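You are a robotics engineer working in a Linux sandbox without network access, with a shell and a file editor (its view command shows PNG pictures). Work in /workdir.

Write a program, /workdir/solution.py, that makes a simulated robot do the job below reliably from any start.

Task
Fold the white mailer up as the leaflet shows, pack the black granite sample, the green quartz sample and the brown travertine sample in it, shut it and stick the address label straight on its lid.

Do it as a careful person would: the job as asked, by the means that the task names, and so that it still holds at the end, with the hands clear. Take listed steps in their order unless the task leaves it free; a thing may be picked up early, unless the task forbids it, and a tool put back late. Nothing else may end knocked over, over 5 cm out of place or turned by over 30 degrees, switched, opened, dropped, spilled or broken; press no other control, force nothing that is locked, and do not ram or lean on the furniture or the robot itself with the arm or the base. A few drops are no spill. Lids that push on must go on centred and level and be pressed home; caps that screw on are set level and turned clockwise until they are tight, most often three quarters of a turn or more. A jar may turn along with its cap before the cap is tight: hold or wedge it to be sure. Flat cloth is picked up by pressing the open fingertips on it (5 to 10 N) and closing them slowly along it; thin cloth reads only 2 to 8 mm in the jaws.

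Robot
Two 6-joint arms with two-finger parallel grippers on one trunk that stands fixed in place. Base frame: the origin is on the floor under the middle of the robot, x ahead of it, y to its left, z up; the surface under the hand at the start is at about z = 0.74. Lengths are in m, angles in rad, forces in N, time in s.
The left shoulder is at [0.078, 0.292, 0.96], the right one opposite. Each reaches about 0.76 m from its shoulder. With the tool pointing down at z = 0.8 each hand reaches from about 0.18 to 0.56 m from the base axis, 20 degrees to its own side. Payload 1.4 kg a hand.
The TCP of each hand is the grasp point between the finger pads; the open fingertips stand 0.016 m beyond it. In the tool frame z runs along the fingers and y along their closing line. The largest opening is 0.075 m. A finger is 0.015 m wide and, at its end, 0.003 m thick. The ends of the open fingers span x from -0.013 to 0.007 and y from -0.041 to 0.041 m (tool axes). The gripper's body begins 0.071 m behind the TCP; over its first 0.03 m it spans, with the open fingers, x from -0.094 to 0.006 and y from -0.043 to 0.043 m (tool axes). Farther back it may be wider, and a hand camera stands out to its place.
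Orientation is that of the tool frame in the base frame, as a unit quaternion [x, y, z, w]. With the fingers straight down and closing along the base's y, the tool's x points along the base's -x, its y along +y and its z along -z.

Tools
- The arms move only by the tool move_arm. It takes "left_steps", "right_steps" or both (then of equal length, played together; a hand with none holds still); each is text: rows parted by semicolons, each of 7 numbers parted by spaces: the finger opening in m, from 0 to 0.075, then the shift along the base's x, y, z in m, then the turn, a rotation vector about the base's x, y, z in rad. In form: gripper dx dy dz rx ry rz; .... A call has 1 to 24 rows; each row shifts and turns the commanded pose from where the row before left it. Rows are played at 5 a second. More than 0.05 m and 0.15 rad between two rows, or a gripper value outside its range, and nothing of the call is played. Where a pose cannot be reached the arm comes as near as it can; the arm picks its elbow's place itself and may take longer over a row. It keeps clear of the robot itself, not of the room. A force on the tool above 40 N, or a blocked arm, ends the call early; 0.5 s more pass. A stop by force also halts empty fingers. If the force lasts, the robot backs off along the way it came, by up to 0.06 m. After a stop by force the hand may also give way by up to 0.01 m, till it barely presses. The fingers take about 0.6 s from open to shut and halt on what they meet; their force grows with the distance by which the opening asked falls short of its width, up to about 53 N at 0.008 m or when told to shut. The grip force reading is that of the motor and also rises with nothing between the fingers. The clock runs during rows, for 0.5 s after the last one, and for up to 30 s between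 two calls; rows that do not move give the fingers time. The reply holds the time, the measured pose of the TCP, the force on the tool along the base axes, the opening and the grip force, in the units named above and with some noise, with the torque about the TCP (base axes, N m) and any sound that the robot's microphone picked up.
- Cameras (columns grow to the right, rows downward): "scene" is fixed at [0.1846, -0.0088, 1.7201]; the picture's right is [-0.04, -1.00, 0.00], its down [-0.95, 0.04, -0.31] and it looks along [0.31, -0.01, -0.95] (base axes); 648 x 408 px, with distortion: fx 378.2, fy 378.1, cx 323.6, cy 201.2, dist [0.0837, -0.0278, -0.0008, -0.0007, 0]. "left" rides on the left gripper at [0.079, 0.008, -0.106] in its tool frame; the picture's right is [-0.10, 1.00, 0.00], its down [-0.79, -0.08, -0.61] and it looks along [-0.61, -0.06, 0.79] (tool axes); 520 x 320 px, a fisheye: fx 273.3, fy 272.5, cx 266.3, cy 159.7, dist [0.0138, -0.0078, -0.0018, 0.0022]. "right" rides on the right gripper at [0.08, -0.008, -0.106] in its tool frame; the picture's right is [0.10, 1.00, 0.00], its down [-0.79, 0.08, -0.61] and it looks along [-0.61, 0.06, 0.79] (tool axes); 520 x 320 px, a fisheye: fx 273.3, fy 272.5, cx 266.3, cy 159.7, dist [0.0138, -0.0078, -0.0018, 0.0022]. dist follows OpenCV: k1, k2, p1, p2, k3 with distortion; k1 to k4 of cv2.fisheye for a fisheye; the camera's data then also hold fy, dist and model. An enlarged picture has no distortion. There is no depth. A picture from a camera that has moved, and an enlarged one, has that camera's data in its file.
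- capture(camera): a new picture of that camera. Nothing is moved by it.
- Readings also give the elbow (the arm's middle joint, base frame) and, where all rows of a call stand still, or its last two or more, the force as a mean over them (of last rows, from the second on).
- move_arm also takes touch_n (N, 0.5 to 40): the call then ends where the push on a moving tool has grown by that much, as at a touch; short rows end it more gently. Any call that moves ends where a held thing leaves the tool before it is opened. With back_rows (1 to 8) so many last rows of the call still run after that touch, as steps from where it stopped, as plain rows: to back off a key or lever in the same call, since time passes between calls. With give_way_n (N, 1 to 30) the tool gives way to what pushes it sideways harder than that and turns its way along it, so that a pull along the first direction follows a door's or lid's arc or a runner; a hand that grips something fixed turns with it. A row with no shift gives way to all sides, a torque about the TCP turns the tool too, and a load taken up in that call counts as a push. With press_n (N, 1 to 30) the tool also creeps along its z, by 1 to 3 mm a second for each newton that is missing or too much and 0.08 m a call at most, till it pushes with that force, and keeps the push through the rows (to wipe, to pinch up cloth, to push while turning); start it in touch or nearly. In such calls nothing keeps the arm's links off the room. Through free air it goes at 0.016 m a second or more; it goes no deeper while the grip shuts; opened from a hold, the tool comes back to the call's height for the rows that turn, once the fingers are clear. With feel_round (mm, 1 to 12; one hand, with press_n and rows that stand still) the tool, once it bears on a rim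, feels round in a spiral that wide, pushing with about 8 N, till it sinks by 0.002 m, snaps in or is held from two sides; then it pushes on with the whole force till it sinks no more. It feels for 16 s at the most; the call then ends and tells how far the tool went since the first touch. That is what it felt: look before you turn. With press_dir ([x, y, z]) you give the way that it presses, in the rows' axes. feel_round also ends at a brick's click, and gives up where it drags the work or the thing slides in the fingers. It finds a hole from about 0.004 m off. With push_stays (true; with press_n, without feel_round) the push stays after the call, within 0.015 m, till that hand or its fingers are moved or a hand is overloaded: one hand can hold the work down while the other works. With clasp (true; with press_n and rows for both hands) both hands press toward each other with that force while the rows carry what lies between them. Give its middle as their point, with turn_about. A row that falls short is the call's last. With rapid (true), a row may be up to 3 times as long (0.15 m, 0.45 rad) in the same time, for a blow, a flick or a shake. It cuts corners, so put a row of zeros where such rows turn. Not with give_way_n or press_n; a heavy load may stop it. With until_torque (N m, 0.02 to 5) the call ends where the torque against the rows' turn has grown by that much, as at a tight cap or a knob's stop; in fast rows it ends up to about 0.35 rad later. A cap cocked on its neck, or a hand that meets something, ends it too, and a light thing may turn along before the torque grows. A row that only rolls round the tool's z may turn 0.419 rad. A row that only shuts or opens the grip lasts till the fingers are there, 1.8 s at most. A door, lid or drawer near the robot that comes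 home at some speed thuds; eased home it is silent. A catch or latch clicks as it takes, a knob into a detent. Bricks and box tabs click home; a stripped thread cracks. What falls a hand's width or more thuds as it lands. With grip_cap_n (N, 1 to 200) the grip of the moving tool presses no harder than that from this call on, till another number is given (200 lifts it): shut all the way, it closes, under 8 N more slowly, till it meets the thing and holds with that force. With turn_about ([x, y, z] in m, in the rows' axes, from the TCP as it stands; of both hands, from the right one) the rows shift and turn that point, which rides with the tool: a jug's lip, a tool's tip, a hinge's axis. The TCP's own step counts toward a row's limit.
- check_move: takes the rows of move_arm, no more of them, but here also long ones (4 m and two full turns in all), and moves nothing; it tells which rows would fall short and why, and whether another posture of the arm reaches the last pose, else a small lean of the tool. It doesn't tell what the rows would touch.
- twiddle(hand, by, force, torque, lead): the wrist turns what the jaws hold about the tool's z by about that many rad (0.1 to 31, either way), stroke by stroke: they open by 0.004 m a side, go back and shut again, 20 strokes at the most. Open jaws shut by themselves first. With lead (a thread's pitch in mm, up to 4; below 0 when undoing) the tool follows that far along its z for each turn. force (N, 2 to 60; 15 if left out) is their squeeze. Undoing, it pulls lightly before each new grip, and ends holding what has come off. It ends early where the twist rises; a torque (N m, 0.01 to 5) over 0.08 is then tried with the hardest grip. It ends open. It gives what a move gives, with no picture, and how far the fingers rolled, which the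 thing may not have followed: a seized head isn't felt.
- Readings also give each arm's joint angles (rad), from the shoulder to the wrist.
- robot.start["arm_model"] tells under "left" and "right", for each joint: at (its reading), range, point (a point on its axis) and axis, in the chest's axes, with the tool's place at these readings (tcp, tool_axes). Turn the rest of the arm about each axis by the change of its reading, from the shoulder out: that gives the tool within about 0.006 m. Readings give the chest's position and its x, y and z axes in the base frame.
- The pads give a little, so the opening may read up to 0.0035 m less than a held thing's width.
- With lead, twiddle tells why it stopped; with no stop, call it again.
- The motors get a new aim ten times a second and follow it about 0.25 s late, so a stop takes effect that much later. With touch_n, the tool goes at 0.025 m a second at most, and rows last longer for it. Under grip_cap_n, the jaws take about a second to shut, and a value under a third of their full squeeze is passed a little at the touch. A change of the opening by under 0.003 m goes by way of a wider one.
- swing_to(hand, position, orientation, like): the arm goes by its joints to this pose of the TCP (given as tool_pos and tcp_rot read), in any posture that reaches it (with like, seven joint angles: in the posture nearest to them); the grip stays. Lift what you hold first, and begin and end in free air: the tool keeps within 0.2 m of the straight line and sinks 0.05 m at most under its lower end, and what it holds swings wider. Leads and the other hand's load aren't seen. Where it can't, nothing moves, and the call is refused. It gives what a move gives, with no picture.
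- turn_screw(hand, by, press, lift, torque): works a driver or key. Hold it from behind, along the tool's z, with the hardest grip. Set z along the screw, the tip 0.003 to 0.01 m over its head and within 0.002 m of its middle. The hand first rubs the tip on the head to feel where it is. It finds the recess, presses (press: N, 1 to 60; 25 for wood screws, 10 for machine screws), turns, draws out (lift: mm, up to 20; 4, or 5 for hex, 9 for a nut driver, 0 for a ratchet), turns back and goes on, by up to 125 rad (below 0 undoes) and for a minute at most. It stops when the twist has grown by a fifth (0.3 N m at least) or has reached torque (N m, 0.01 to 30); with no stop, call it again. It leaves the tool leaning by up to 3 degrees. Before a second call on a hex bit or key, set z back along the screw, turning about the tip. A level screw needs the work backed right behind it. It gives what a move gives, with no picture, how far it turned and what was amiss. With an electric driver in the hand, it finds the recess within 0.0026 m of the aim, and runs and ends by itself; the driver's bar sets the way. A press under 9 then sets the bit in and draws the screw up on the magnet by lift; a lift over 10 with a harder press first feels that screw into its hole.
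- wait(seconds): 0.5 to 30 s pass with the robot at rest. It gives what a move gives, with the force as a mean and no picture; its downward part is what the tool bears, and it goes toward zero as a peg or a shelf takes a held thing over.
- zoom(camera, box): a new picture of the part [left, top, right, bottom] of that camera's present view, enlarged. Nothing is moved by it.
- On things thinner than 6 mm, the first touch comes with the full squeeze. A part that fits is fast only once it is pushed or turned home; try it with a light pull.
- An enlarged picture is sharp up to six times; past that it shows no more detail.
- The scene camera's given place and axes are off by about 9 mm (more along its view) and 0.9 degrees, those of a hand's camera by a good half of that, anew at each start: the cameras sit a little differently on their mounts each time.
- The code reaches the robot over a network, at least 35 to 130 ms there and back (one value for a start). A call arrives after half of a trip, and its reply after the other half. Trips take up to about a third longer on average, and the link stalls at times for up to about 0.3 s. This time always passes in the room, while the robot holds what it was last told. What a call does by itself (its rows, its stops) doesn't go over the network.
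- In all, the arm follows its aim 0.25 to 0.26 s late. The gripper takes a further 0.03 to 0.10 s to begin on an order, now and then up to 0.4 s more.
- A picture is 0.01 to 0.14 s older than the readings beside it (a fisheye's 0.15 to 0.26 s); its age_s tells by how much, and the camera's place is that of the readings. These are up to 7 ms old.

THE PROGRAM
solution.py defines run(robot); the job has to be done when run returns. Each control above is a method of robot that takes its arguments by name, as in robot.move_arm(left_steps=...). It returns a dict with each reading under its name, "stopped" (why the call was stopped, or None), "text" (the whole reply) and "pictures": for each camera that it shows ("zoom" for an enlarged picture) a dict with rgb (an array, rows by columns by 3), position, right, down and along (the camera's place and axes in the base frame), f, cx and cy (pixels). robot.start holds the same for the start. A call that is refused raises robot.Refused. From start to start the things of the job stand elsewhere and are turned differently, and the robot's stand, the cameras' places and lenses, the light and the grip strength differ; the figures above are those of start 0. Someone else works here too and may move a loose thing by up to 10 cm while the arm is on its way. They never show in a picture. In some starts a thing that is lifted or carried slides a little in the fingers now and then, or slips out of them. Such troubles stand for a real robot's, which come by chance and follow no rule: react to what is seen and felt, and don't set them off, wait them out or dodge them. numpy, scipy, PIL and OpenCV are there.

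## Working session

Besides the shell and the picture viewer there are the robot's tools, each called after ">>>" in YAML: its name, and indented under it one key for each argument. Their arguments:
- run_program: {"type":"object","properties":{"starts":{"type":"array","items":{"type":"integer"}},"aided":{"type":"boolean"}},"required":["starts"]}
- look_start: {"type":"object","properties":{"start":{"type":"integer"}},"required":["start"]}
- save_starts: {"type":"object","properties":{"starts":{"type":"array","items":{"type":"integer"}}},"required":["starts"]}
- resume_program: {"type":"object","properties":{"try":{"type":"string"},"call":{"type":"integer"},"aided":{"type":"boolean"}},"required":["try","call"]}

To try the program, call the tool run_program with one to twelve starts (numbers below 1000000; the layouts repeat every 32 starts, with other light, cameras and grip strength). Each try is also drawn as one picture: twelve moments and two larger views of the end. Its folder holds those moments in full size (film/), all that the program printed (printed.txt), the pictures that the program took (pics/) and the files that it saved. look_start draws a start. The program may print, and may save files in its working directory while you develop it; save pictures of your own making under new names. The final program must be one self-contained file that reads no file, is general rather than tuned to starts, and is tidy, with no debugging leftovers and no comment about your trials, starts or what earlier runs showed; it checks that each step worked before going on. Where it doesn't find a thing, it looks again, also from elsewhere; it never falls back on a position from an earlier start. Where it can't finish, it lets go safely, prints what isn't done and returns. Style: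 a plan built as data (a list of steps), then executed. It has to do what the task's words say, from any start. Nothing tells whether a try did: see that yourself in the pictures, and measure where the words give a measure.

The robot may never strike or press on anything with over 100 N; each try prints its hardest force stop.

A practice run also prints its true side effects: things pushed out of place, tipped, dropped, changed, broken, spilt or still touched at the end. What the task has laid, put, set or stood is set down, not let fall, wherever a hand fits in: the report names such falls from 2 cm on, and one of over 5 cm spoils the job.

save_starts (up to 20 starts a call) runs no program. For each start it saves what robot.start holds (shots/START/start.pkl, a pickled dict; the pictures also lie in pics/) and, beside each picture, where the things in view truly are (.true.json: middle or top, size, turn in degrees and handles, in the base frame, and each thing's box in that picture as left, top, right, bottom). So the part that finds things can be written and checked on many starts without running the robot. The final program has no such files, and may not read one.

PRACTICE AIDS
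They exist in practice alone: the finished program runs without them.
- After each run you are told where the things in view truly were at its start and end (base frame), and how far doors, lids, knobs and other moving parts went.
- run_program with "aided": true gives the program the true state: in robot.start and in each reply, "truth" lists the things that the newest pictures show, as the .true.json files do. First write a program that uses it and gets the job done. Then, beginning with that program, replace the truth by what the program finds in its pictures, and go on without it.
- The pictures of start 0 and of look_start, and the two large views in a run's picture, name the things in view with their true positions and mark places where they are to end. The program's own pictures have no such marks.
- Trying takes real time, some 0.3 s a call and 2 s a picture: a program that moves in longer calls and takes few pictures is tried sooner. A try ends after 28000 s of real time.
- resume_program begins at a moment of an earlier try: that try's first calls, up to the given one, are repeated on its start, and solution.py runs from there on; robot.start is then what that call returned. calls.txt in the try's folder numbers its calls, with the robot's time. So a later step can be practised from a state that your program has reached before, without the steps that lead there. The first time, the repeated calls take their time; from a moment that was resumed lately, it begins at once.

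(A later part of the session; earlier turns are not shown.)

```bash
cd /workdir; cat src/c_eyes.py
```

```text
# ---------------------------------------------------------------- pictures

class Picture:
    """A camera's picture, with the pose it came with and the one it is believed to have."""

    def __init__(self, shot, camera="scene"):
        self.shot, self.camera = shot, camera
        self.pose = self.given = np.eye(4)
        self.given[:3] = np.column_stack([shot["right"], shot["down"], shot["along"], 1000 * np.array(shot["position"])])
        self.free = np.pad(np.full(np.array(shot["rgb"].shape[:2]) - 6, 255, np.uint8), 3)
        self.rgb = cv2.GaussianBlur(shot["rgb"].astype(np.float32), (0, 0), 0.7)
        logs = np.log(self.rgb + 12)
        self.layers = np.dstack([logs[..., 2] - logs[..., 0], logs[..., 2], self.rgb.max(2)])
        bright = self.rgb[..., 2] >= np.percentile(self.rgb[..., 2], 88)
        self.white = min(np.median(self.layers[bright][:, 0]), -0.05)

    def pixels(self, points):
        """Where points appear."""
        shot, P = self.shot, apply(inverse(self.pose), points)
        k = np.r_[shot.get("dist", []), np.zeros(5)]
        if shot.get("model") == "fisheye":
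            off = np.hypot(P[..., :1], P[..., 1:2]) + 1e-9
            angle = np.minimum(np.arctan2(off, P[..., 2:]), 1.4)
            xy = P[..., :2] / off * angle * np.polyval([*k[3::-1], 1], angle ** 2)
        else:
            xy = P[..., :2] / np.maximum(P[..., 2:], 1)
            square = np.minimum((xy ** 2).sum(-1, keepdims=True), 2)
            xy = xy * (np.polyval([k[4], k[1], k[0], 1], square) + 2 * xy @ k[[3, 2], None]) + square * k[[3, 2]]
        return xy * (shot["f"], shot.get("fy", shot["f"])) + (shot["cx"], shot["cy"])

    def blot(self, balls, radii):
        """Marks what balls hide."""
        depths = apply(inverse(self.pose), balls)[:, 2]
        distances = np.linalg.norm(balls - self.pose[:3, 3], axis=1)
        for pixel, radius, depth, distance in zip(self.pixels(balls), radii, depths, distances):
            if depth > radius + 15:
                cv2.circle(self.free, tuple(int(c) for c in pixel), int(self.shot["f"] * radius / distance), 0, -1)

    def shows(self, pixels):
        return self.sample(self.free, pixels) > 200

    def sample(self, image, pixels):
        spots = np.clip(pixels, -9, 9999).astype(np.float32).reshape(len(pixels), -1, 2)
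        values = cv2.remap(image, spots, None, cv2.INTER_LINEAR, borderMode=cv2.BORDER_REPLICATE)
        return values.reshape(pixels.shape[:-1] + image.shape[2:])

    def edges_near(self, pixels, normals, reach, plain):
        """For each pixel the offsets along its normal and the strengths of the likeliest edges of a white face.

        A `plain` edge leads to something darker or more coloured, any other to more white card.
        """
        span = int(min(reach.max(), 60)) + 3
        offsets = np.arange(-span, span + 1.0)
        lines = pixels[:, None] + offsets[:, None] * normals[:, None]
        along = normals[:, None, ::-1] * (1, -1)
        tint, light, top = np.moveaxis(np.mean([self.sample(self.layers, lines + t * along) for t in (-3, -1, 1, 3)], 0), -1, 0)
        drop = lambda values: np.roll(values, 1, 1) - np.roll(values, -1, 1)
        white = np.clip((tint - self.white + 0.32) / 0.12, 0, 1) * (top > 70)
        white = np.maximum(np.roll(white, 2, 1), np.roll(white, -2, 1) * ~plain[:, None])
        step = np.where(plain[:, None], np.maximum(drop(tint) / 0.1, 0) + np.maximum(drop(light) / 0.4, 0),
                        np.abs(drop(tint)) / 0.2 + np.abs(drop(light)) / 0.2)
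        before, after = np.roll(step, 1, 1), np.roll(step, -1, 1)
        peaks = (step >= before) & (step > after) & (np.abs(offsets) <= np.minimum(reach, span - 3)[:, None])
        beside_black = np.minimum(np.roll(top, -3, 1), np.roll(top, -6, 1)) < 60
        strength = peaks * white * step ** 2 / (0.25 + step ** 2) * np.where(beside_black, 0.3, 1) * self.shows(lines)
        best = np.argsort(-strength, 1)[:, :5]
        exact = offsets + (after - before) / np.maximum(2 * (2 * step - before - after), 1e-6)
        return np.take_along_axis(exact, best, 1), np.take_along_axis(strength, best, 1)


def match(gains, offsets, strengths, noise, start, tries):
    """The unknowns (a priori standard normal) that lay most model edges on edges found, and each edge's weight."""
    spread = np.linalg.norm(gains, axis=1)
    z = start + np.random.default_rng(0).normal(size=(tries, len(start))) * np.linspace(0, 1.2, tries)[:, None]
    for share in (0.6, 0.4, 0.3, 0.2, 0.12, 0.07, 0.04, 0.02, 0, 0):
        width = noise + share * np.minimum(spread, np.abs(offsets).max() / 3)
        likely = strengths * np.exp(-0.5 * ((offsets - ((z - start) @ gains.T)[..., None]) / width[:, None]) ** 2)
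        total = likely.sum(-1) + 1e-9
        weights = total / (total + 0.15) / (width ** 2 * 8)
        aims = (likely * offsets).sum(-1) / total + gains @ start
        weighted = gains.T * weights[:, None]
        z = np.linalg.solve(weighted @ gains + np.eye(len(start)), weighted @ aims[..., None])[..., 0]
    best = np.argmax(np.log(1 + total / 0.15).sum(1) / 8 - (z ** 2).sum(1) / 2)
    return z[best], weights[best], total[best]


def rim_of(name):
    """Points on a panel's rim, the way out at each, and the crease that it lies on, if any."""
    outline = np.array(PANELS[name][3], float)
    points = along_outline(outline, 4)
    sides = np.roll(points, -1, 0) - points
    points, out = points + sides / 2, np.cross(sides, UP) / np.linalg.norm(sides, axis=1)[:, None]
    creases = np.full(len(points), "", object)
    for other, (parent, _, _, around) in PANELS.items():
        if name == parent or other == PANELS[name][0]:
            creases[inside(around, points + out, 0)] = other if name == parent else name
    u, v = np.abs(points[:, :2]).T
    plain = ~((name == "front") & (u < 12) & (v > 125)) & ~((u > 236) & (v > 17) & (v < 39))
    return points[plain], out[plain], creases[plain]


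RIMS = {name: rim_of(name) for name in PANELS}


def card_before(panels, eye, points):
    """How far before each point the line of sight first meets a panel; -inf where it meets none."""
    first = np.full(len(points), -np.inf)
    for name, T in panels.items():
        a, b = apply(inverse(T), eye), apply(inverse(T), points)
        share = a[2] / (a[2] - b[:, 2] + 1e-9)
        hit = (share > 0) & inside(PANELS[name][3], a + share[:, None] * (b - a))
        first = np.where(hit, np.maximum(first, (1 - share) * np.linalg.norm(b - a, axis=1)), first)
    return first


def mailer_edges(box, eye):
    """The edges of white faces that can be seen: points, directions, ways out, whether plain, and panel names."""
    panels = {name: box.panel(name) for name in PANELS}
    found = []
    for name, (points, out, creases) in RIMS.items():
        T = panels[name]
        sight = apply(inverse(T), eye) - points
        sight /= np.linalg.norm(sight, axis=1)[:, None]
        face = np.sign(sight[0, 2]) * UP
        cut = (creases == "") & ((sight * out).sum(1) > 0.25)
        near = cut | (np.abs(sight[:, 2]) > 0.06) & np.array([not crease or box.angles[crease] > 35 for crease in creases])
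        away = (out - cut[:, None] * face) @ T[:3, :3].T
        for keep, side in ((near, 1), (cut & (T[2, 2] < 0.9), -1)):
            found.append([part[keep] for part in (apply(T, points + side * face * CARD / 2), np.cross(UP, out) @ T[:3, :3].T, side * away,
                                                  cut, (creases != "") & (face[2] > 0), np.full(len(points), name, object))])
    points, ways, away, cut, hollow, names = (np.concatenate(part) for part in zip(*found))
    across = np.cross(points - eye, ways)
    across *= (np.sign((across * away).sum(1)) / np.linalg.norm(across, axis=1))[:, None]
    within, here, beyond = (card_before(panels, eye, points + off * across) for off in (-3, 0, 5))
    seen = np.isfinite(within) & (here < 3) & (cut | (beyond < 10)) & ~(hollow & np.isfinite(beyond))
    plain = cut | ~np.isfinite(beyond)
    seen &= plain | (np.abs(beyond) > 4)
    return points[seen], ways[seen], across[seen], plain[seen], names[seen]


def edge_ways(layers, faint):
    """The cosine and sine of twice the way of each edge in an image, faded out where the edge is faint."""
    down, right = np.gradient(cv2.GaussianBlur(layers.astype(np.float32), (0, 0), 0.8).reshape(*layers.shape[:2], -1), axis=(0, 1))
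    return np.array([(down ** 2 - right ** 2).sum(2), (2 * down * right).sum(2)]) / ((down ** 2 + right ** 2).sum(2) + faint ** 2)


class TopView:
    """A picture laid out on a level plane, with x down the rows and y along them."""

    def __init__(self, picture, middle, reach, grain):
        self.middle, self.grain, self.eye = np.array(middle, float), grain, picture.pose[:3, 3]
        self.half = int(reach / grain)
        self.points = self.middle + grain * np.mgrid[-self.half:self.half + 1, -self.half:self.half + 1, :1].transpose(1, 2, 3, 0)[:, :, 0]
        pixels = picture.pixels(self.points)
        self.known = picture.shows(pixels)
        self.rgb = picture.sample(picture.rgb, pixels)
        tint, _, self.light = np.moveaxis(picture.sample(picture.layers, pixels), -1, 0)
        self.white = np.clip((tint - picture.white + 0.22) / 0.08, -1, 1) * (self.light > 85) - (self.light <= 85)

    def cover(self, shapes, rim=0):
        """What convex shapes hide, with a rim round it."""
        mask = np.zeros(self.known.shape, np.uint8)
        for points in shapes:
            rays = points - self.eye
            spots = (self.eye + rays * (self.middle[2] - self.eye[2]) / np.minimum(rays[:, 2:], -20) - self.middle) / self.grain + self.half
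            cv2.fillConvexPoly(mask, cv2.convexHull(np.round(16 * spots[:, 1::-1]).astype(np.int32)), 1, shift=4)
        return cv2.distanceTransform(1 - mask, cv2.DIST_L2, 5) * self.grain <= rim if rim else mask > 0

    def pattern(self, shapes, rim):
        """Positive on the shapes and negative round them."""
        within = self.cover(shapes)
        around = self.cover(shapes, rim) & ~within
        return within / within.sum() - around / around.sum()

    def outline(self, shapes):
        """Two patterns that go with the fields of edge_ways."""
        ways = edge_ways(self.cover(shapes), 1)
        ways *= np.hypot(*ways) > 0.01
        return list(ways / np.hypot(*ways).sum())

    def find(self, fields, patterns, yaws, height):
        """The level pose at which the patterns, made for a pose, agree best with the fields, and how well."""
        best = (None, -np.inf)
        for yaw in yaws:
            pose, score = lying(*self.middle[:2], yaw, height), 0
            for field, pattern in zip(fields, patterns(pose)):
                size = np.abs(np.argwhere(pattern) - self.half).max()
                kernel = pattern[self.half - size:self.half + size + 1, self.half - size:self.half + size + 1]
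                score += cv2.filter2D((field * self.known).astype(np.float32), -1, kernel, borderType=cv2.BORDER_CONSTANT)
            if score.max() > best[1]:
                best = (lying(*self.points.reshape(-1, 3)[score.argmax(), :2], yaw, height), score.max())
        return best


# ---------------------------------------------------------------- knowing where things are

UNKNOWNS = {"pose": slice(0, 6), "creases": slice(6, 22), "scene": slice(22, 28), L: slice(28, 46), R: slice(46, 64)}
ARM_DOUBT = [4, 4, 7, 0.6, 0.6, 0.6] + [0.7, 0.8, 1, 2, 2, 2] + [7, 5, 2.5, 0.3, 0.7, 0.3]
FIRST_DOUBT = np.r_[15, 15, 0.1, 0.03, 0.03, 4, np.full(16, 0.1), 7, 7, 10, 0.8, 0.8, 0.8, ARM_DOUBT, ARM_DOUBT]
FINGERTIP = np.array([3.7, 1.6, 0])


class Eyes:
    """A Kalman filter for the mailer's pose and creases and the errors of cameras and arms, fed with edges."""

    def __init__(self, robot, arms):
        self.robot, self.arms = robot, arms
        self.box = Mailer(lying(430, 0, -90))
        self.errors = np.zeros(len(FIRST_DOUBT))
        self.doubt = np.diag(FIRST_DOUBT ** 2)
        self.mount = {hand: inverse(arms.pose(hand)) @ Picture(robot.start["pictures"][hand]).given for hand in SIDE}
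        self.whole = Picture(robot.start["pictures"]["scene"])
        self.changed = {}
        self.pictures = []

    def camera_pose(self, picture, errors):
        own = errors[UNKNOWNS[picture.camera]]
        if picture.camera == "scene":
            return nudge(own, picture.given[:3, 3]) @ picture.given
        mount = self.mount[picture.camera]
        return truly(picture.camera, picture.given @ inverse(mount), own[6:]) @ mount @ nudge(own[:6])

    def take(self, camera="scene", around=None):
        """A new picture, from the scene camera enlarged round some points if they are given."""
        if around is None:
            picture = Picture(self.robot.capture(camera=camera)["pictures"][camera], camera)
        else:
            self.whole.pose = self.camera_pose(self.whole, self.errors)
            pixels, size = self.whole.pixels(around), np.array(self.whole.rgb.shape[1::-1])
            low = np.clip(pixels.min(0) - 16, 0, size - 40)
            high = np.clip(pixels.max(0) + 16, low + 39, size - 1)
            picture = Picture(self.robot.zoom(camera="scene", box=[int(c) for c in (*low, *high)])["pictures"]["zoom"])
        picture.pose = self.camera_pose(picture, self.errors)
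        for hand in SIDE:
            picture.blot(self.arms.balls(hand), RADII * (0.8 if hand == camera else 1.1))
        return picture

    def _edges(self, picture, box):
        """The mailer's edges in view: points, pixels, normals, pixels moved per mm, whether plain, and panel names."""
        points, ways, across, plain, names = mailer_edges(box, picture.pose[:3, 3])
        pixels = picture.pixels(points)
        normals = (picture.pixels(points + 0.1 * ways) - pixels)[:, ::-1] * (1, -1)
        normals /= np.linalg.norm(normals, axis=1)[:, None] + 1e-12
        scale = ((picture.pixels(points + 0.1 * across) - pixels) * normals).sum(1, keepdims=True) / 0.1
        seen = picture.shows(pixels)
        return [part[seen] for part in (points, pixels, normals * np.sign(scale), np.abs(scale) * across, plain, names)]

    def _gains(self, picture, box, errors, points, slopes, names):
        """How far each edge moves in the picture with each of the unknowns."""
        def turning(axis, about):
            return (np.cross(np.radians(axis), points - about) * slopes).sum(1)

        gains = np.zeros((len(points), len(errors)))
        gains[:, :3] = slopes @ box.pose[:3, :3]
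        gains[:, 3:6] = np.transpose([turning(axis, box.pose[:3, 3]) for axis in box.pose[:3, :3].T])
        for i, crease in enumerate(CREASES, 6):
            _, at, out, _ = PANELS[crease]
            moved = np.isin(names, [name for name in PANELS if hangs_on(name, crease)])
            gains[:, i] = moved * turning(box.panel(crease)[:3, :3] @ (out[1], -out[0], 0), box.point(crease, *at))
        here = self.camera_pose(picture, errors)
        for i in np.arange(len(errors))[UNKNOWNS[picture.camera]]:
            step = between(here, self.camera_pose(picture, errors + 0.01 * np.eye(len(errors))[i])) / 0.01
            gains[:, i] = -slopes @ step[:3] - turning(step[3:], here[:3, 3])
        return gains

    def _fit(self, pictures):
        """The mailer, errors and doubt that the pictures lead to, and the share of the edges that they bear out."""
        count = len(self.errors)
        root = np.linalg.cholesky(self.doubt + 1e-9 * np.eye(count))
        z = np.zeros(count + 6 * len(pictures))

        def state():
            change = root @ z[:count]
            angles = {name: self.box.angles[name] + more for name, more in zip(CREASES, change[UNKNOWNS["creases"]])}
            return Mailer(self.box.pose @ nudge(change[:6]), angles), self.errors + change

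        for tries, reach in ((48, 2.5), (16, 1), (1, 0.3), (1, 0.1)):
            box, errors = state()
            rows = []
            for k, picture in enumerate(pictures):
                own = slice(count + 6 * k, count + 6 * k + 6)
                shake = np.repeat((0.3, 0.01) if picture.camera == "scene" else (0.8, 0.2), 3)
                pose = self.camera_pose(picture, errors)
                picture.pose = nudge(z[own] * shake, pose[:3, 3]) @ pose
                points, pixels, normals, slopes, plain, names = self._edges(picture, box)
                if len(points) >= 20:
                    gains = np.zeros((len(points), len(z)))
                    gains[:, :count] = self._gains(picture, box, errors, points, slopes, names) @ root
                    gains[:, own] = -np.c_[slopes, np.cross(points - pose[:3, 3], np.radians(slopes))] * shake
                    found = picture.edges_near(pixels, normals, 4 + reach * np.linalg.norm(gains, axis=1), plain)
                    rows.append((gains, *found, np.hypot(0.7, 0.5 * np.linalg.norm(slopes, axis=1)), plain))
            if not rows:
                return self.box, self.errors, self.doubt, 0.0
            gains, offsets, strengths, noise, plain = (np.concatenate(part) for part in zip(*rows))
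            _, sizes, basis = np.linalg.svd(gains, full_matrices=False)
            basis = basis[sizes > 0.05]
            found, weights, agreement = match(gains @ basis.T, offsets, strengths, noise, basis @ z, tries)
            z = found @ basis
        left = np.linalg.inv((gains.T * weights) @ gains + np.eye(len(z)))[:count, :count]
        return *state(), root @ left @ root.T, np.sum(agreement[plain] > 0.3) / (plain.sum() + 8)

    def _likeness(self, pictures, box, panels):
        """How well the pictures bear out some of the panels."""
        total = 0
        for picture in pictures:
            _, pixels, normals, slopes, plain, names = self._edges(picture, box)
            own = np.isin(names, panels)
            if own.any():
                width = 1 + 1.3 * np.linalg.norm(slopes[own], axis=1)
                offsets, strengths = picture.edges_near(pixels[own], normals[own], 3 * width, plain[own])
                likely = (strengths * np.exp(-0.5 * (offsets / width[:, None]) ** 2)).max(1)
                total += np.sum((likely - 0.4) * np.where(plain[own], 1, 0.3))
        return total

    def _scan(self):
        """Like _fit for the hands' pictures and a new one, after trying out the angles of the creases that were worked on."""
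        pictures = self.pictures + [self.take(around=self.box.points())]
        left = sorted(self.changed, key=CREASES.index)
        while left:
            crease, box = left.pop(0), self._fit(pictures)[0]
            angles, expected = self.changed[crease]
            panels = [name for name in PANELS if hangs_on(name, crease) and not any(hangs_on(name, other) for other in left)]
            scores = [self._likeness(pictures, box.bent({crease: angle}), panels) for angle in angles]
            self.box = self.box.bent({crease: angles[np.argmax(np.maximum(scores, 0) - np.minimum(np.abs(angles - expected) / 8, 4))]})
        return self._fit(pictures)

    def _accept(self, box, errors, doubt):
        self.box, self.errors, self.doubt = box, errors, doubt
        for hand in SIDE:
            self.arms.correct(hand, errors[UNKNOWNS[hand]][6:])

    def _forget(self, index, spread):
        self.doubt[index], self.doubt[:, index] = 0, 0
        self.doubt[index, index] = np.square(spread)

    def expect(self, angles, spread=10, or_as_before=False):
        """Notes the angles that creases should have now."""
        for crease, angle in angles.items():
            self._forget(6 + CREASES.index(crease), spread)
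            if or_as_before:
                low, high = sorted((angle, self.box.angles[crease]))
                self.changed[crease] = np.arange(max(low - 15, -10), min(high + 25, 96 if crease in ENDS else 180), 2.5), angle
        self.box = self.box.bent(angles)

    def expect_pose(self, pose, slide, twist, tilt=0.2):
        self.box = self.box.at(pose)
        self._forget(np.arange(6), (slide, slide, 1.5 * tilt, tilt, tilt, twist))

    def search(self, yaws):
        """Looks for the mailer all over the table."""
        view = TopView(self.take(), (500, 0, TABLE + CARD), 480, 4)
        pose, _ = view.find([view.white], lambda at: [view.pattern(self.box.at(at).faces(), 30)], yaws, TABLE + CARD / 2)
        self.expect_pose(pose, 15, 4)

    def look(self, *hands, slide=6, tilt=0.2, creep=2.5):
        """Finds the mailer on the table again, by the scene camera and the cameras of these hands; False if they do not show it."""
        before = lying(*self.box.pose[:2, 3], yaw_of(self.box.pose))
        self.box = self.box.at(before)
        self._forget([2, 3, 4], 0)
        self.doubt[:22, :22] += np.diag(np.r_[slide, slide, 1.5 * tilt, tilt, tilt, slide / 2, np.full(16, creep)] ** 2)
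        self.pictures = [self.take(hand) for hand in hands]
        prior = self.box, self.errors, self.doubt.copy()
        found = self._scan()
        if found[-1] < 0.58:
            self.search(yaw_of(before) + np.arange(-45, 46, 5))
            found = max(found, self._scan(), key=lambda fit: fit[-1] + 0.05 * (fit is found))
        self.support = found[-1]
        if self.support < 0.42:
            self._accept(*prior)
            return False
        self._accept(*found[:-1])
        self.changed = {}
        return True

    def learn_fingertips(self, hand, pictures):
        """Sets a hand's camera right by where its open fingertips are in pictures with changing backgrounds."""
        picture, light = pictures[0], np.max([picture.layers[..., 2] for picture in pictures], 0)
        own = np.arange(UNKNOWNS[hand].start, UNKNOWNS[hand].start + 6)

        def pixel(tip, errors):
            picture.pose = self.mount[hand] @ nudge(errors)
            return picture.pixels(tip)

        for side in (-1, 1):
            tip = (FINGERTIP + (0, WIDE / 2, 0)) * (1, side, 1)
            guess = pixel(tip, self.errors[own])
            spots = guess + np.mgrid[-16:16:0.25, -16:16:0.25].T
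            dark = picture.sample(light, spots) < 150
            if dark[:8].any() or not dark[-8:].any():
                continue
            top = np.argmax(dark.any(1))
            found = np.array([spots[top:top + 6][dark[top:top + 6]][:, 0].mean(), spots[top, 0, 1]])
            gains = np.zeros((2, len(self.errors)))
            gains[:, own] = np.transpose([pixel(tip, self.errors[own] + 0.01 * e) - guess for e in np.eye(6)]) / 0.01
            trust = self.doubt @ gains.T @ np.linalg.inv(gains @ self.doubt @ gains.T + 0.7 ** 2 * np.eye(2))
            change = trust @ (found - guess)
            self._accept(self.box.at(self.box.pose @ nudge(change[:6])), self.errors + change, self.doubt - trust @ gains @ self.doubt)
```

```bash
cd /workdir; cat src/d_things.py src/e_ways.py
```

```text
# ---------------------------------------------------------------- the other things on the table

STONES = ("black granite sample", "green quartz sample", "brown travertine sample")
STONE, FEEDER, LABEL = (45, 60, 16), (68, 101, 60), (56, 80, 0)
FEEDER_BEHIND, LABEL_ASIDE = 36, 18


def corners(T, size):
    return apply(T, [(u, v, z) for u, v in rectangle(*size[:2]) for z in (0, size[2])])


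def largest(mask):
    parts = ndimage.label(mask)[0]
    return parts == 1 + np.argmax(np.bincount(parts.ravel(), minlength=2)[1:])


class Table:
    """The table's extent and what stands on it: the leaflet, the feeder with its label and the samples."""

    def __init__(self, eyes):
        self.eyes = eyes
        self.stones = {}
        picture = eyes.take()
        view = TopView(picture, (550, 0, TABLE), 560, 3)
        yellow = (view.rgb[..., 1] - view.rgb[..., 2]) * view.known
        middle = np.abs(view.points - view.middle).max(-1) < 280
        wood = ndimage.binary_opening(yellow > 0.65 * np.percentile(yellow[middle], 96), iterations=2)
        wood &= largest(wood | view.cover(eyes.box.faces(), 25))
        rows, columns = (np.flatnonzero(wood.sum(axis) > 25)[[0, -1]] for axis in (1, 0))
        self.low, self.high = view.points[rows, columns, :2]
        self.wood = np.median(self._colour(view.rgb[wood]), 0)
        white = (view.white > 0) & view.known & ~view.cover(eyes.box.faces(), 20) & (view.points[..., 0] > self.high[0] - 330)
        board = view.points[largest(ndimage.binary_opening(ndimage.binary_closing(white, iterations=2), iterations=4))]
        board = board if len(board) else np.array([(self.high[0], 0, TABLE)])
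        foot = np.unique(np.round(board[board[:, 0] < board[:, 0].min() + 70] / 14), axis=0) * 14
        self.leaflet = np.vstack([foot + (z / 5, 0, z) for z in np.arange(0, 260, 20)])
        self.label = self.feeder = None
        self.see_label(picture)

    @staticmethod
    def _colour(rgb):
        red, green, blue = np.moveaxis(np.log(rgb + 12), -1, 0)
        return np.stack([(green - red) / 0.16, (blue - red) / 0.3, red / 0.7], -1)

    def room(self, points):
        """How far points lie within the table's edges."""
        return np.minimum(points[..., :2] - self.low, self.high - points[..., :2]).min(-1)

    def points(self, without=()):
        stones = [block_points(pose, STONE) for name, pose in self.stones.items() if name not in without]
        feeder = [] if self.feeder is None else [block_points(self.feeder, FEEDER)]
        label = [] if self.label is None or "label" in without else [block_points(self.label, LABEL)]
        return np.vstack([self.leaflet, *stones, *feeder, *label])

    def find_label(self, picture=None):
        """The pose of the label on its feeder, with y toward the feeder's far end."""
        def shapes(pose):
            return [corners(pose, LABEL)], [corners(pose @ shift(0, FEEDER_BEHIND, 0), (*FEEDER[:2], 0))]

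        def patterns(pose):
            label, feeder = (view.cover(shape) for shape in shapes(pose))
            return view.pattern(shapes(pose)[0], 8), (feeder & ~label) / (feeder & ~label).sum()

        height = TABLE + FEEDER[2]
        view = TopView(picture or self.eyes.take(), (550, 0, height), 480, 3)
        on_table = self.room(view.points) > -40
        pose, score = view.find([view.white * on_table, (view.light < 105) & on_table], patterns, np.arange(0, 360, 8), height)
        if score < 1.5:
            return None
        view = TopView(self.eyes.take(around=corners(pose, (110, 130, 0))), pose[:3, 3], 75, 0.6)

        def rims(pose):
            label = view.cover(shapes(pose)[0])
            within = label & ~view.cover([corners(pose, (LABEL[0] - 5, LABEL[1] - 5, 0))])
            around = view.cover(shapes(pose)[0], 4) & ~label
            return [within / within.sum() - around / around.sum()]

        return view.find([view.white], rims, yaw_of(pose) + np.arange(-9, 10), height)[0]

    def see_label(self, picture=None):
        """Looks for the label on its feeder; True if it is there."""
        self.label = self.find_label(picture)
        if self.label is not None:
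            self.feeder = self.label @ shift(0, FEEDER_BEHIND, -FEEDER[2])
        return self.label is not None

    def label_waits(self):
        """Whether the label is still where it was seen."""
        view = TopView(self.eyes.take(), self.label[:3, 3], 60, 2)
        place = view.cover([corners(self.label @ shift(0, 15, 0), (44, 40, 0))])
        return np.mean((view.white > 0)[place] & view.known[place]) > 0.25

    def _strange(self, view):
        """Positive where the table does not look like wood and zero where it is hidden; also the wood's colour and where it is open."""
        others = self.eyes.box.faces() + [self.leaflet] + ([] if self.feeder is None else [corners(self.feeder, FEEDER)])
        others += [] if self.label is None else [corners(self.label, LABEL)]
        bare, colour = (self.room(view.points) > 2) & ~view.cover(others, 4), self._colour(view.rgb)
        near_wood = bare & view.known & (np.linalg.norm(colour - self.wood, axis=-1) < 1.3)
        wood = np.median(colour[near_wood], 0) if near_wood.sum() > 200 else self.wood
        return np.clip(np.linalg.norm(colour - wood, axis=-1) * 2 - 1.7, -1, 1) * bare, wood, ~view.cover(others, 2)

    def _stone_near(self, picture, pose, reach, grain):
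        """The pose of the sample near a pose, how clear it is, and its colour."""
        def patterns(at):
            shape = [corners(at, STONE)]
            return [view.cover(shape) / view.cover(shape).sum() / 2] + view.outline(shape)

        view = TopView(picture, (*pose[:2, 3], TABLE + STONE[2]), reach, grain)
        strange, wood, free = self._strange(view)
        pose, score = view.find([strange, *edge_ways(self._colour(view.rgb), 0.08 * grain) * free], patterns, np.arange(0, 180, 3), TABLE)
        return pose, score, np.median(self._colour(view.rgb[view.cover([corners(pose, STONE)])]) - wood, 0)

    def find_stones(self, wanted):
        """Looks all over the table for these samples; True if each was found."""
        picture = self.eyes.take()
        view = TopView(picture, (500, 0, TABLE + STONE[2]), 480, 3)
        parts, count = ndimage.label(ndimage.binary_opening((self._strange(view)[0] > 0) & view.known, iterations=4))
        found = [self._stone_near(picture, shift(view.points[parts == i + 1].mean(0)), 62, 1.2) for i in range(min(count, 12))]
        found = [one for i, one in enumerate(found) if all(np.linalg.norm(one[0] - other[0]) > 30 for other in found[:i])]
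        found = sorted((one for one in found if one[1] > 0.7), key=lambda one: -one[1])[:len(wanted)]
        marks = {STONES[1]: lambda one: 2 * one[2][0] - one[2][1], STONES[2]: lambda one: -one[2][1], STONES[0]: lambda one: one[2][1]}
        if len(found) < len(wanted):
            return False
        for name in (name for name in marks if name in wanted):
            self.stones[name] = found.pop(np.argmax([marks[name](one) for one in found]))[0]
        return True

    def see_stone(self, name, camera):
        """Looks closely at where a sample should be; True if it is there, or nearly."""
        pose = self.stones[name]
        picture = self.eyes.take(camera, corners(pose, (120, 130, 16)) if camera == "scene" else None)
        pose, score, _ = self._stone_near(picture, pose, 62, 1)
        if score > 0.7:
            self.stones[name] = lying(*pose[:2, 3], yaw_of(self.stones[name]) + wrap(yaw_of(pose) - yaw_of(self.stones[name]), 180), TABLE)
        return score > 0.7


# ---------------------------------------------------------------- the hands' ways
# Each is given for the right hand on a mailer at the origin; `placed` carries it over to either hand.

FLAT = Mailer(np.eye(4))
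CHAIN = ("outer", "top", "inner")
CHAIN_END = 237.3
SCOOP_GAP = 60
WEIGHT, CREASE_STIFFNESS = 0.75, 570


def up(height, T):
    return shift(0, 0, height) @ T


def behind(distance, T):
    return T @ shift(0, 0, -distance)


def facing(box, hand):
    """The mailer at the origin, mirrored for the left hand, so that the hand's own side is the right one."""
    def other_side(name):
        first = name.split()[0]
        return name.replace(first, OTHER[first]) if hand == L and first in SIDE else name

    return Mailer(np.eye(4), {other_side(name): angle for name, angle in box.angles.items()})


def placed(box, hand, poses):
    return box.pose @ sided(hand, np.array(poses))


def sliding(x, keys, rows):
    """The row for x, between rows that hold at the keys."""
    return [np.interp(x, keys, column) for column in zip(*rows)]


def scoop(inward, height, lean=6, skew=-11, swing=16, corner=-6):
    """The outer finger at the end of the flat side chain: it drags the edge up, then wriggles under it."""
    return (shift(CHAIN_END - inward, -5, height - CARD / 2) @ turn(EY, lean) @ turn(UP, swing) @ turn(EX, skew)
            @ frame((0, 0, 0), -UP, -EX) @ shift(-corner, SCOOP_GAP / 2, 0))


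SCOOP_UP = [scoop(19, -2), scoop(22, 26)]
SCOOP_UNDER = [scoop(22, 26, 7, 30, 16), scoop(22, 26, 7, 30, -14), scoop(22, 28, 25, 0, -12, 6), scoop(23, 29, 45, 0, 0, 6)]
SCOOP_GRIP = [scoop(25, 26, 64, 0, 0, 6), scoop(45, 18, 64, 0, 0, 6)]


def chain_grip(bend=1.0):
    return FLAT.bent({"right outer": 8 * bend, "right top": 9 * bend, "right inner": 9 * bend}).grip("right inner", 194, 0, 180, 1)


def chain_push(angle):
    """The outer finger behind the side chain as it stands at an angle."""
    lean, = sliding(angle, (30, 60, 102), [(50,), (40,), (10,)])
    at = (86 + 118 * np.cos(np.radians(angle)), -15, 118 * np.sin(np.radians(angle)))
    return tool(at, lean, -min(28, angle / 2), 0) @ shift(0, SCOOP_GAP / 2, 0)


EAR_LEANS = {"front": ((32, -12, -60), (25, 0, -60), (22, 18, -60)), "back": ((45, 0, -20), (38, -12, -40), (30, -25, -60))}


def ear_push(box, end, angle, behind=5):
    """A fingertip low on the back of an ear, whose wall gives a little while the ear is pushed."""
    ear, wall = "right %s ear" % end, box.angles[end]
    given = min(wall + 12, max(wall, 93))
    bent = box.bent({ear: angle, end: np.interp(angle, (0, 20, 60, 100), (wall, given, given, wall))})
    low, high = (bent.point(ear, 116, v if end == "back" else -v, -behind) for v in (57, 100))
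    return tool(low + (high - low) * max((15 - low[2]) / (high[2] - low[2]), 0.26), *sliding(angle, (0, 75, 150), EAR_LEANS[end]))


def brace(wall, u=83, rise=0):
    """The jaws round both ears of a side, with the palm's edge on the front one."""
    at = FLAT.bent({"front": wall, "right front ear": 90}).point("right front ear", 92, -125.5)
    return tool((u, at[1], at[2] + rise), 0, -45, 0) @ shift(-6, 0, 84)


def ear_grip(wall, ear=94):
    at = FLAT.bent({"back": wall, "right back ear": ear}).point("right back ear", 106, 101)
    return tool(at, 0, max(-50, -50 + (92 - wall) * 0.9), 0)


def ears_spread(angle):
    """The fingers pushing both ears in like swinging doors, and their gap."""
    sine, cosine = np.sin(np.radians(angle - 90)), np.cos(np.radians(angle - 90))
    return tool((80 - 40 * sine + 7 * cosine, 0, 42), 42, -10, 90), np.clip(2 * (54 - 40 * cosine - 6 * sine), 28, WIDE)


def roll(u, height, lean, gap=WIDE):
    """The inner finger on the side chain, which it lays over the ears and curls down inside."""
    return tool((u, -5, height), lean, -25, 0) @ shift(0, -gap / 2, 0)


ROLL_OVER = [roll(200, 85, 30), roll(125, 122, 25), roll(88, 132, 20), roll(55, 125, 20), roll(33, 106, 20), roll(22, 80, 20)]
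ROLL_OUTSIDE = ROLL_OVER[0] @ shift(0, -30, 0)
CURL_GAPS = (75, 58, 44, 32, 24)
ROLL_DOWN = [roll(78 + 57 * np.cos(np.radians(angle)), 79 + 57 * np.sin(np.radians(angle)), lean, gap)
             for angle, lean, gap in zip((200, 220, 235, 248, 254), (12, 5, 0, 0, 0), CURL_GAPS)]
SIDE_SQUEEZE, SIDE_SEAT = tool((80, -5, 25), 0, -25, 0), tool((80, 6, 25), 0, -32, 0)
SIDE_GRIP = tool((80, -12, 45), 0, -32, 0)
BASE_HOLDS = [tool((u, v, CARD / 2), out, ahead, spin) for u, v in ((15, 0), (35, 0), (30, -10))
              for out in (15, 25, 35) for ahead in (-25, -12, 0) for spin in (30, 50, 70, 90)]


def stone_grip(lean=30, short=3):
    """The jaws across a sample whose foot is at the origin."""
    return tool((0, -short, 0), 0, -lean, 0)


def flap_grip(box, angle):
    return box.bent({"lid": 0, "flap": angle}).grip("flap", 42, 268, 215, 1)


def wing_grip(box, wing, lid, slant):
    return box.bent({"right wing": wing, "lid": lid}).grip("right wing", 116.3, 204.5, 180 + slant, 1)


def lid_push(box, lid, behind=6):
    at = box.bent({"lid": lid}).point("lid", 0, np.interp(lid, (40, 62), (214.5, 202.5)), -behind)
    return tool(at, 45, -12, 0)


def flap_push(box, lid, flap, along, tilt):
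    """The fingers' flank on the flap's end, `along` from their tips; below zero, the tips that far up the flap."""
    at = box.bent({"lid": lid, "flap": flap}).point("flap", 2, 301 + min(along, 0), -2)
    slope = np.radians(45 + tilt)
    return tool(at - max(along, 0) * np.array([0, np.cos(slope), np.sin(slope)]), 10, -tilt, 0) @ shift(6, 0, 0)


FLAP_FOLD = ((38, 50, 22, 5), (38, 66, 20, 5), (38, 80, 15, 5), (38, 95, 8, 12), (39, 107, 0, 23), (40, 118, -5, 36))
SHOEHORN = tool((2, -37, 91), 14, -50, 0) @ shift(6, 0, 0)


def label_pinch(height, pitch, flip, slant=0, along=-27):
    """The jaws above and below the near end of a label whose middle is at the origin."""
    return shift(0, along, height) @ turn(UP, slant) @ frame((0, 0, 0), EY - UP * np.tan(np.radians(pitch)), flip * UP)


def carried(hand, poses):
    """The carrying hand's poses for poses of an unbent mailer in the room, given for the right hand."""
    mirror = np.diag([1, SIDE[hand], 1, 1.0]) @ np.array(poses) @ np.diag([SIDE[hand], 1, 1, 1.0])
    return mirror @ sided(hand, chain_grip(0))


def hanging(box, hand, grip):
    """The mailer as it hangs from a hand on its side chain, whose creases give under its weight."""
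    def held(box):
        return box.at(grip @ inverse(sided(hand, facing(box, hand).grip("right inner", 194, 0, 180, 1))))

    weight = WEIGHT / len(box.points())
    for _ in range(4):
        box, angles = held(box), {}
        for crease in (hand + " " + name for name in CHAIN):
            levers = box.points([name for name in PANELS if hangs_on(name, crease)]) - box.point(crease, *PANELS[crease][1])
            moment = weight * np.cross(levers.sum(0), UP) @ box.pose[:3, 1] * -SIDE[hand]
            angles[crease] = np.degrees(moment / CREASE_STIFFNESS)
        box = box.bent(angles)
    return held(box)


def twist(share):
    """How the mailer is tipped back in the air while the other hand folds its front wall."""
    return posed(*sliding(share, (0, 0.25, 0.5, 0.75, 1), ((456, 1, 1020, -140, -18, -6), (441, 25, 1028, -131, 1, -2),
                 (422, 43, 1021, -121, 20, -1), (409, 51, 1001, -112, 40, -4), (411, 50, 977, -103, 59, -10))))


def front_grip(box):
    return box.grip("front", 50, -96, 90, -1)


def toppled(ahead, height, yaw, slope, pitch):
    """The base tipped forward about the back wall's crease, while the lid bears on the table."""
    return lying(ahead, 0, yaw, TABLE + height) @ turn(EY, -slope) @ turn(EX, pitch) @ shift(0, -54, 0)


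TOPPLE = [toppled(*row) for row in ((50, 270, -94, 20, -45), (35, 170, -91, 16, -50), (10, 100, -89, 12, -58), (0, 70, -87, 10, -75),
                                    (0, 55, -86, 8, -95), (0, 45, -86, 8, -115), (0, 45, -86, 8, -135), (0, 45, -86, 8, -145))]
RIGHTING = [toppled(*row) for row in ((0, 50, -86, 8, -115), (0, 60, -86, 10, -90), (0, 110, -88, 14, -70), (20, 200, -94, 18, -40))]
```

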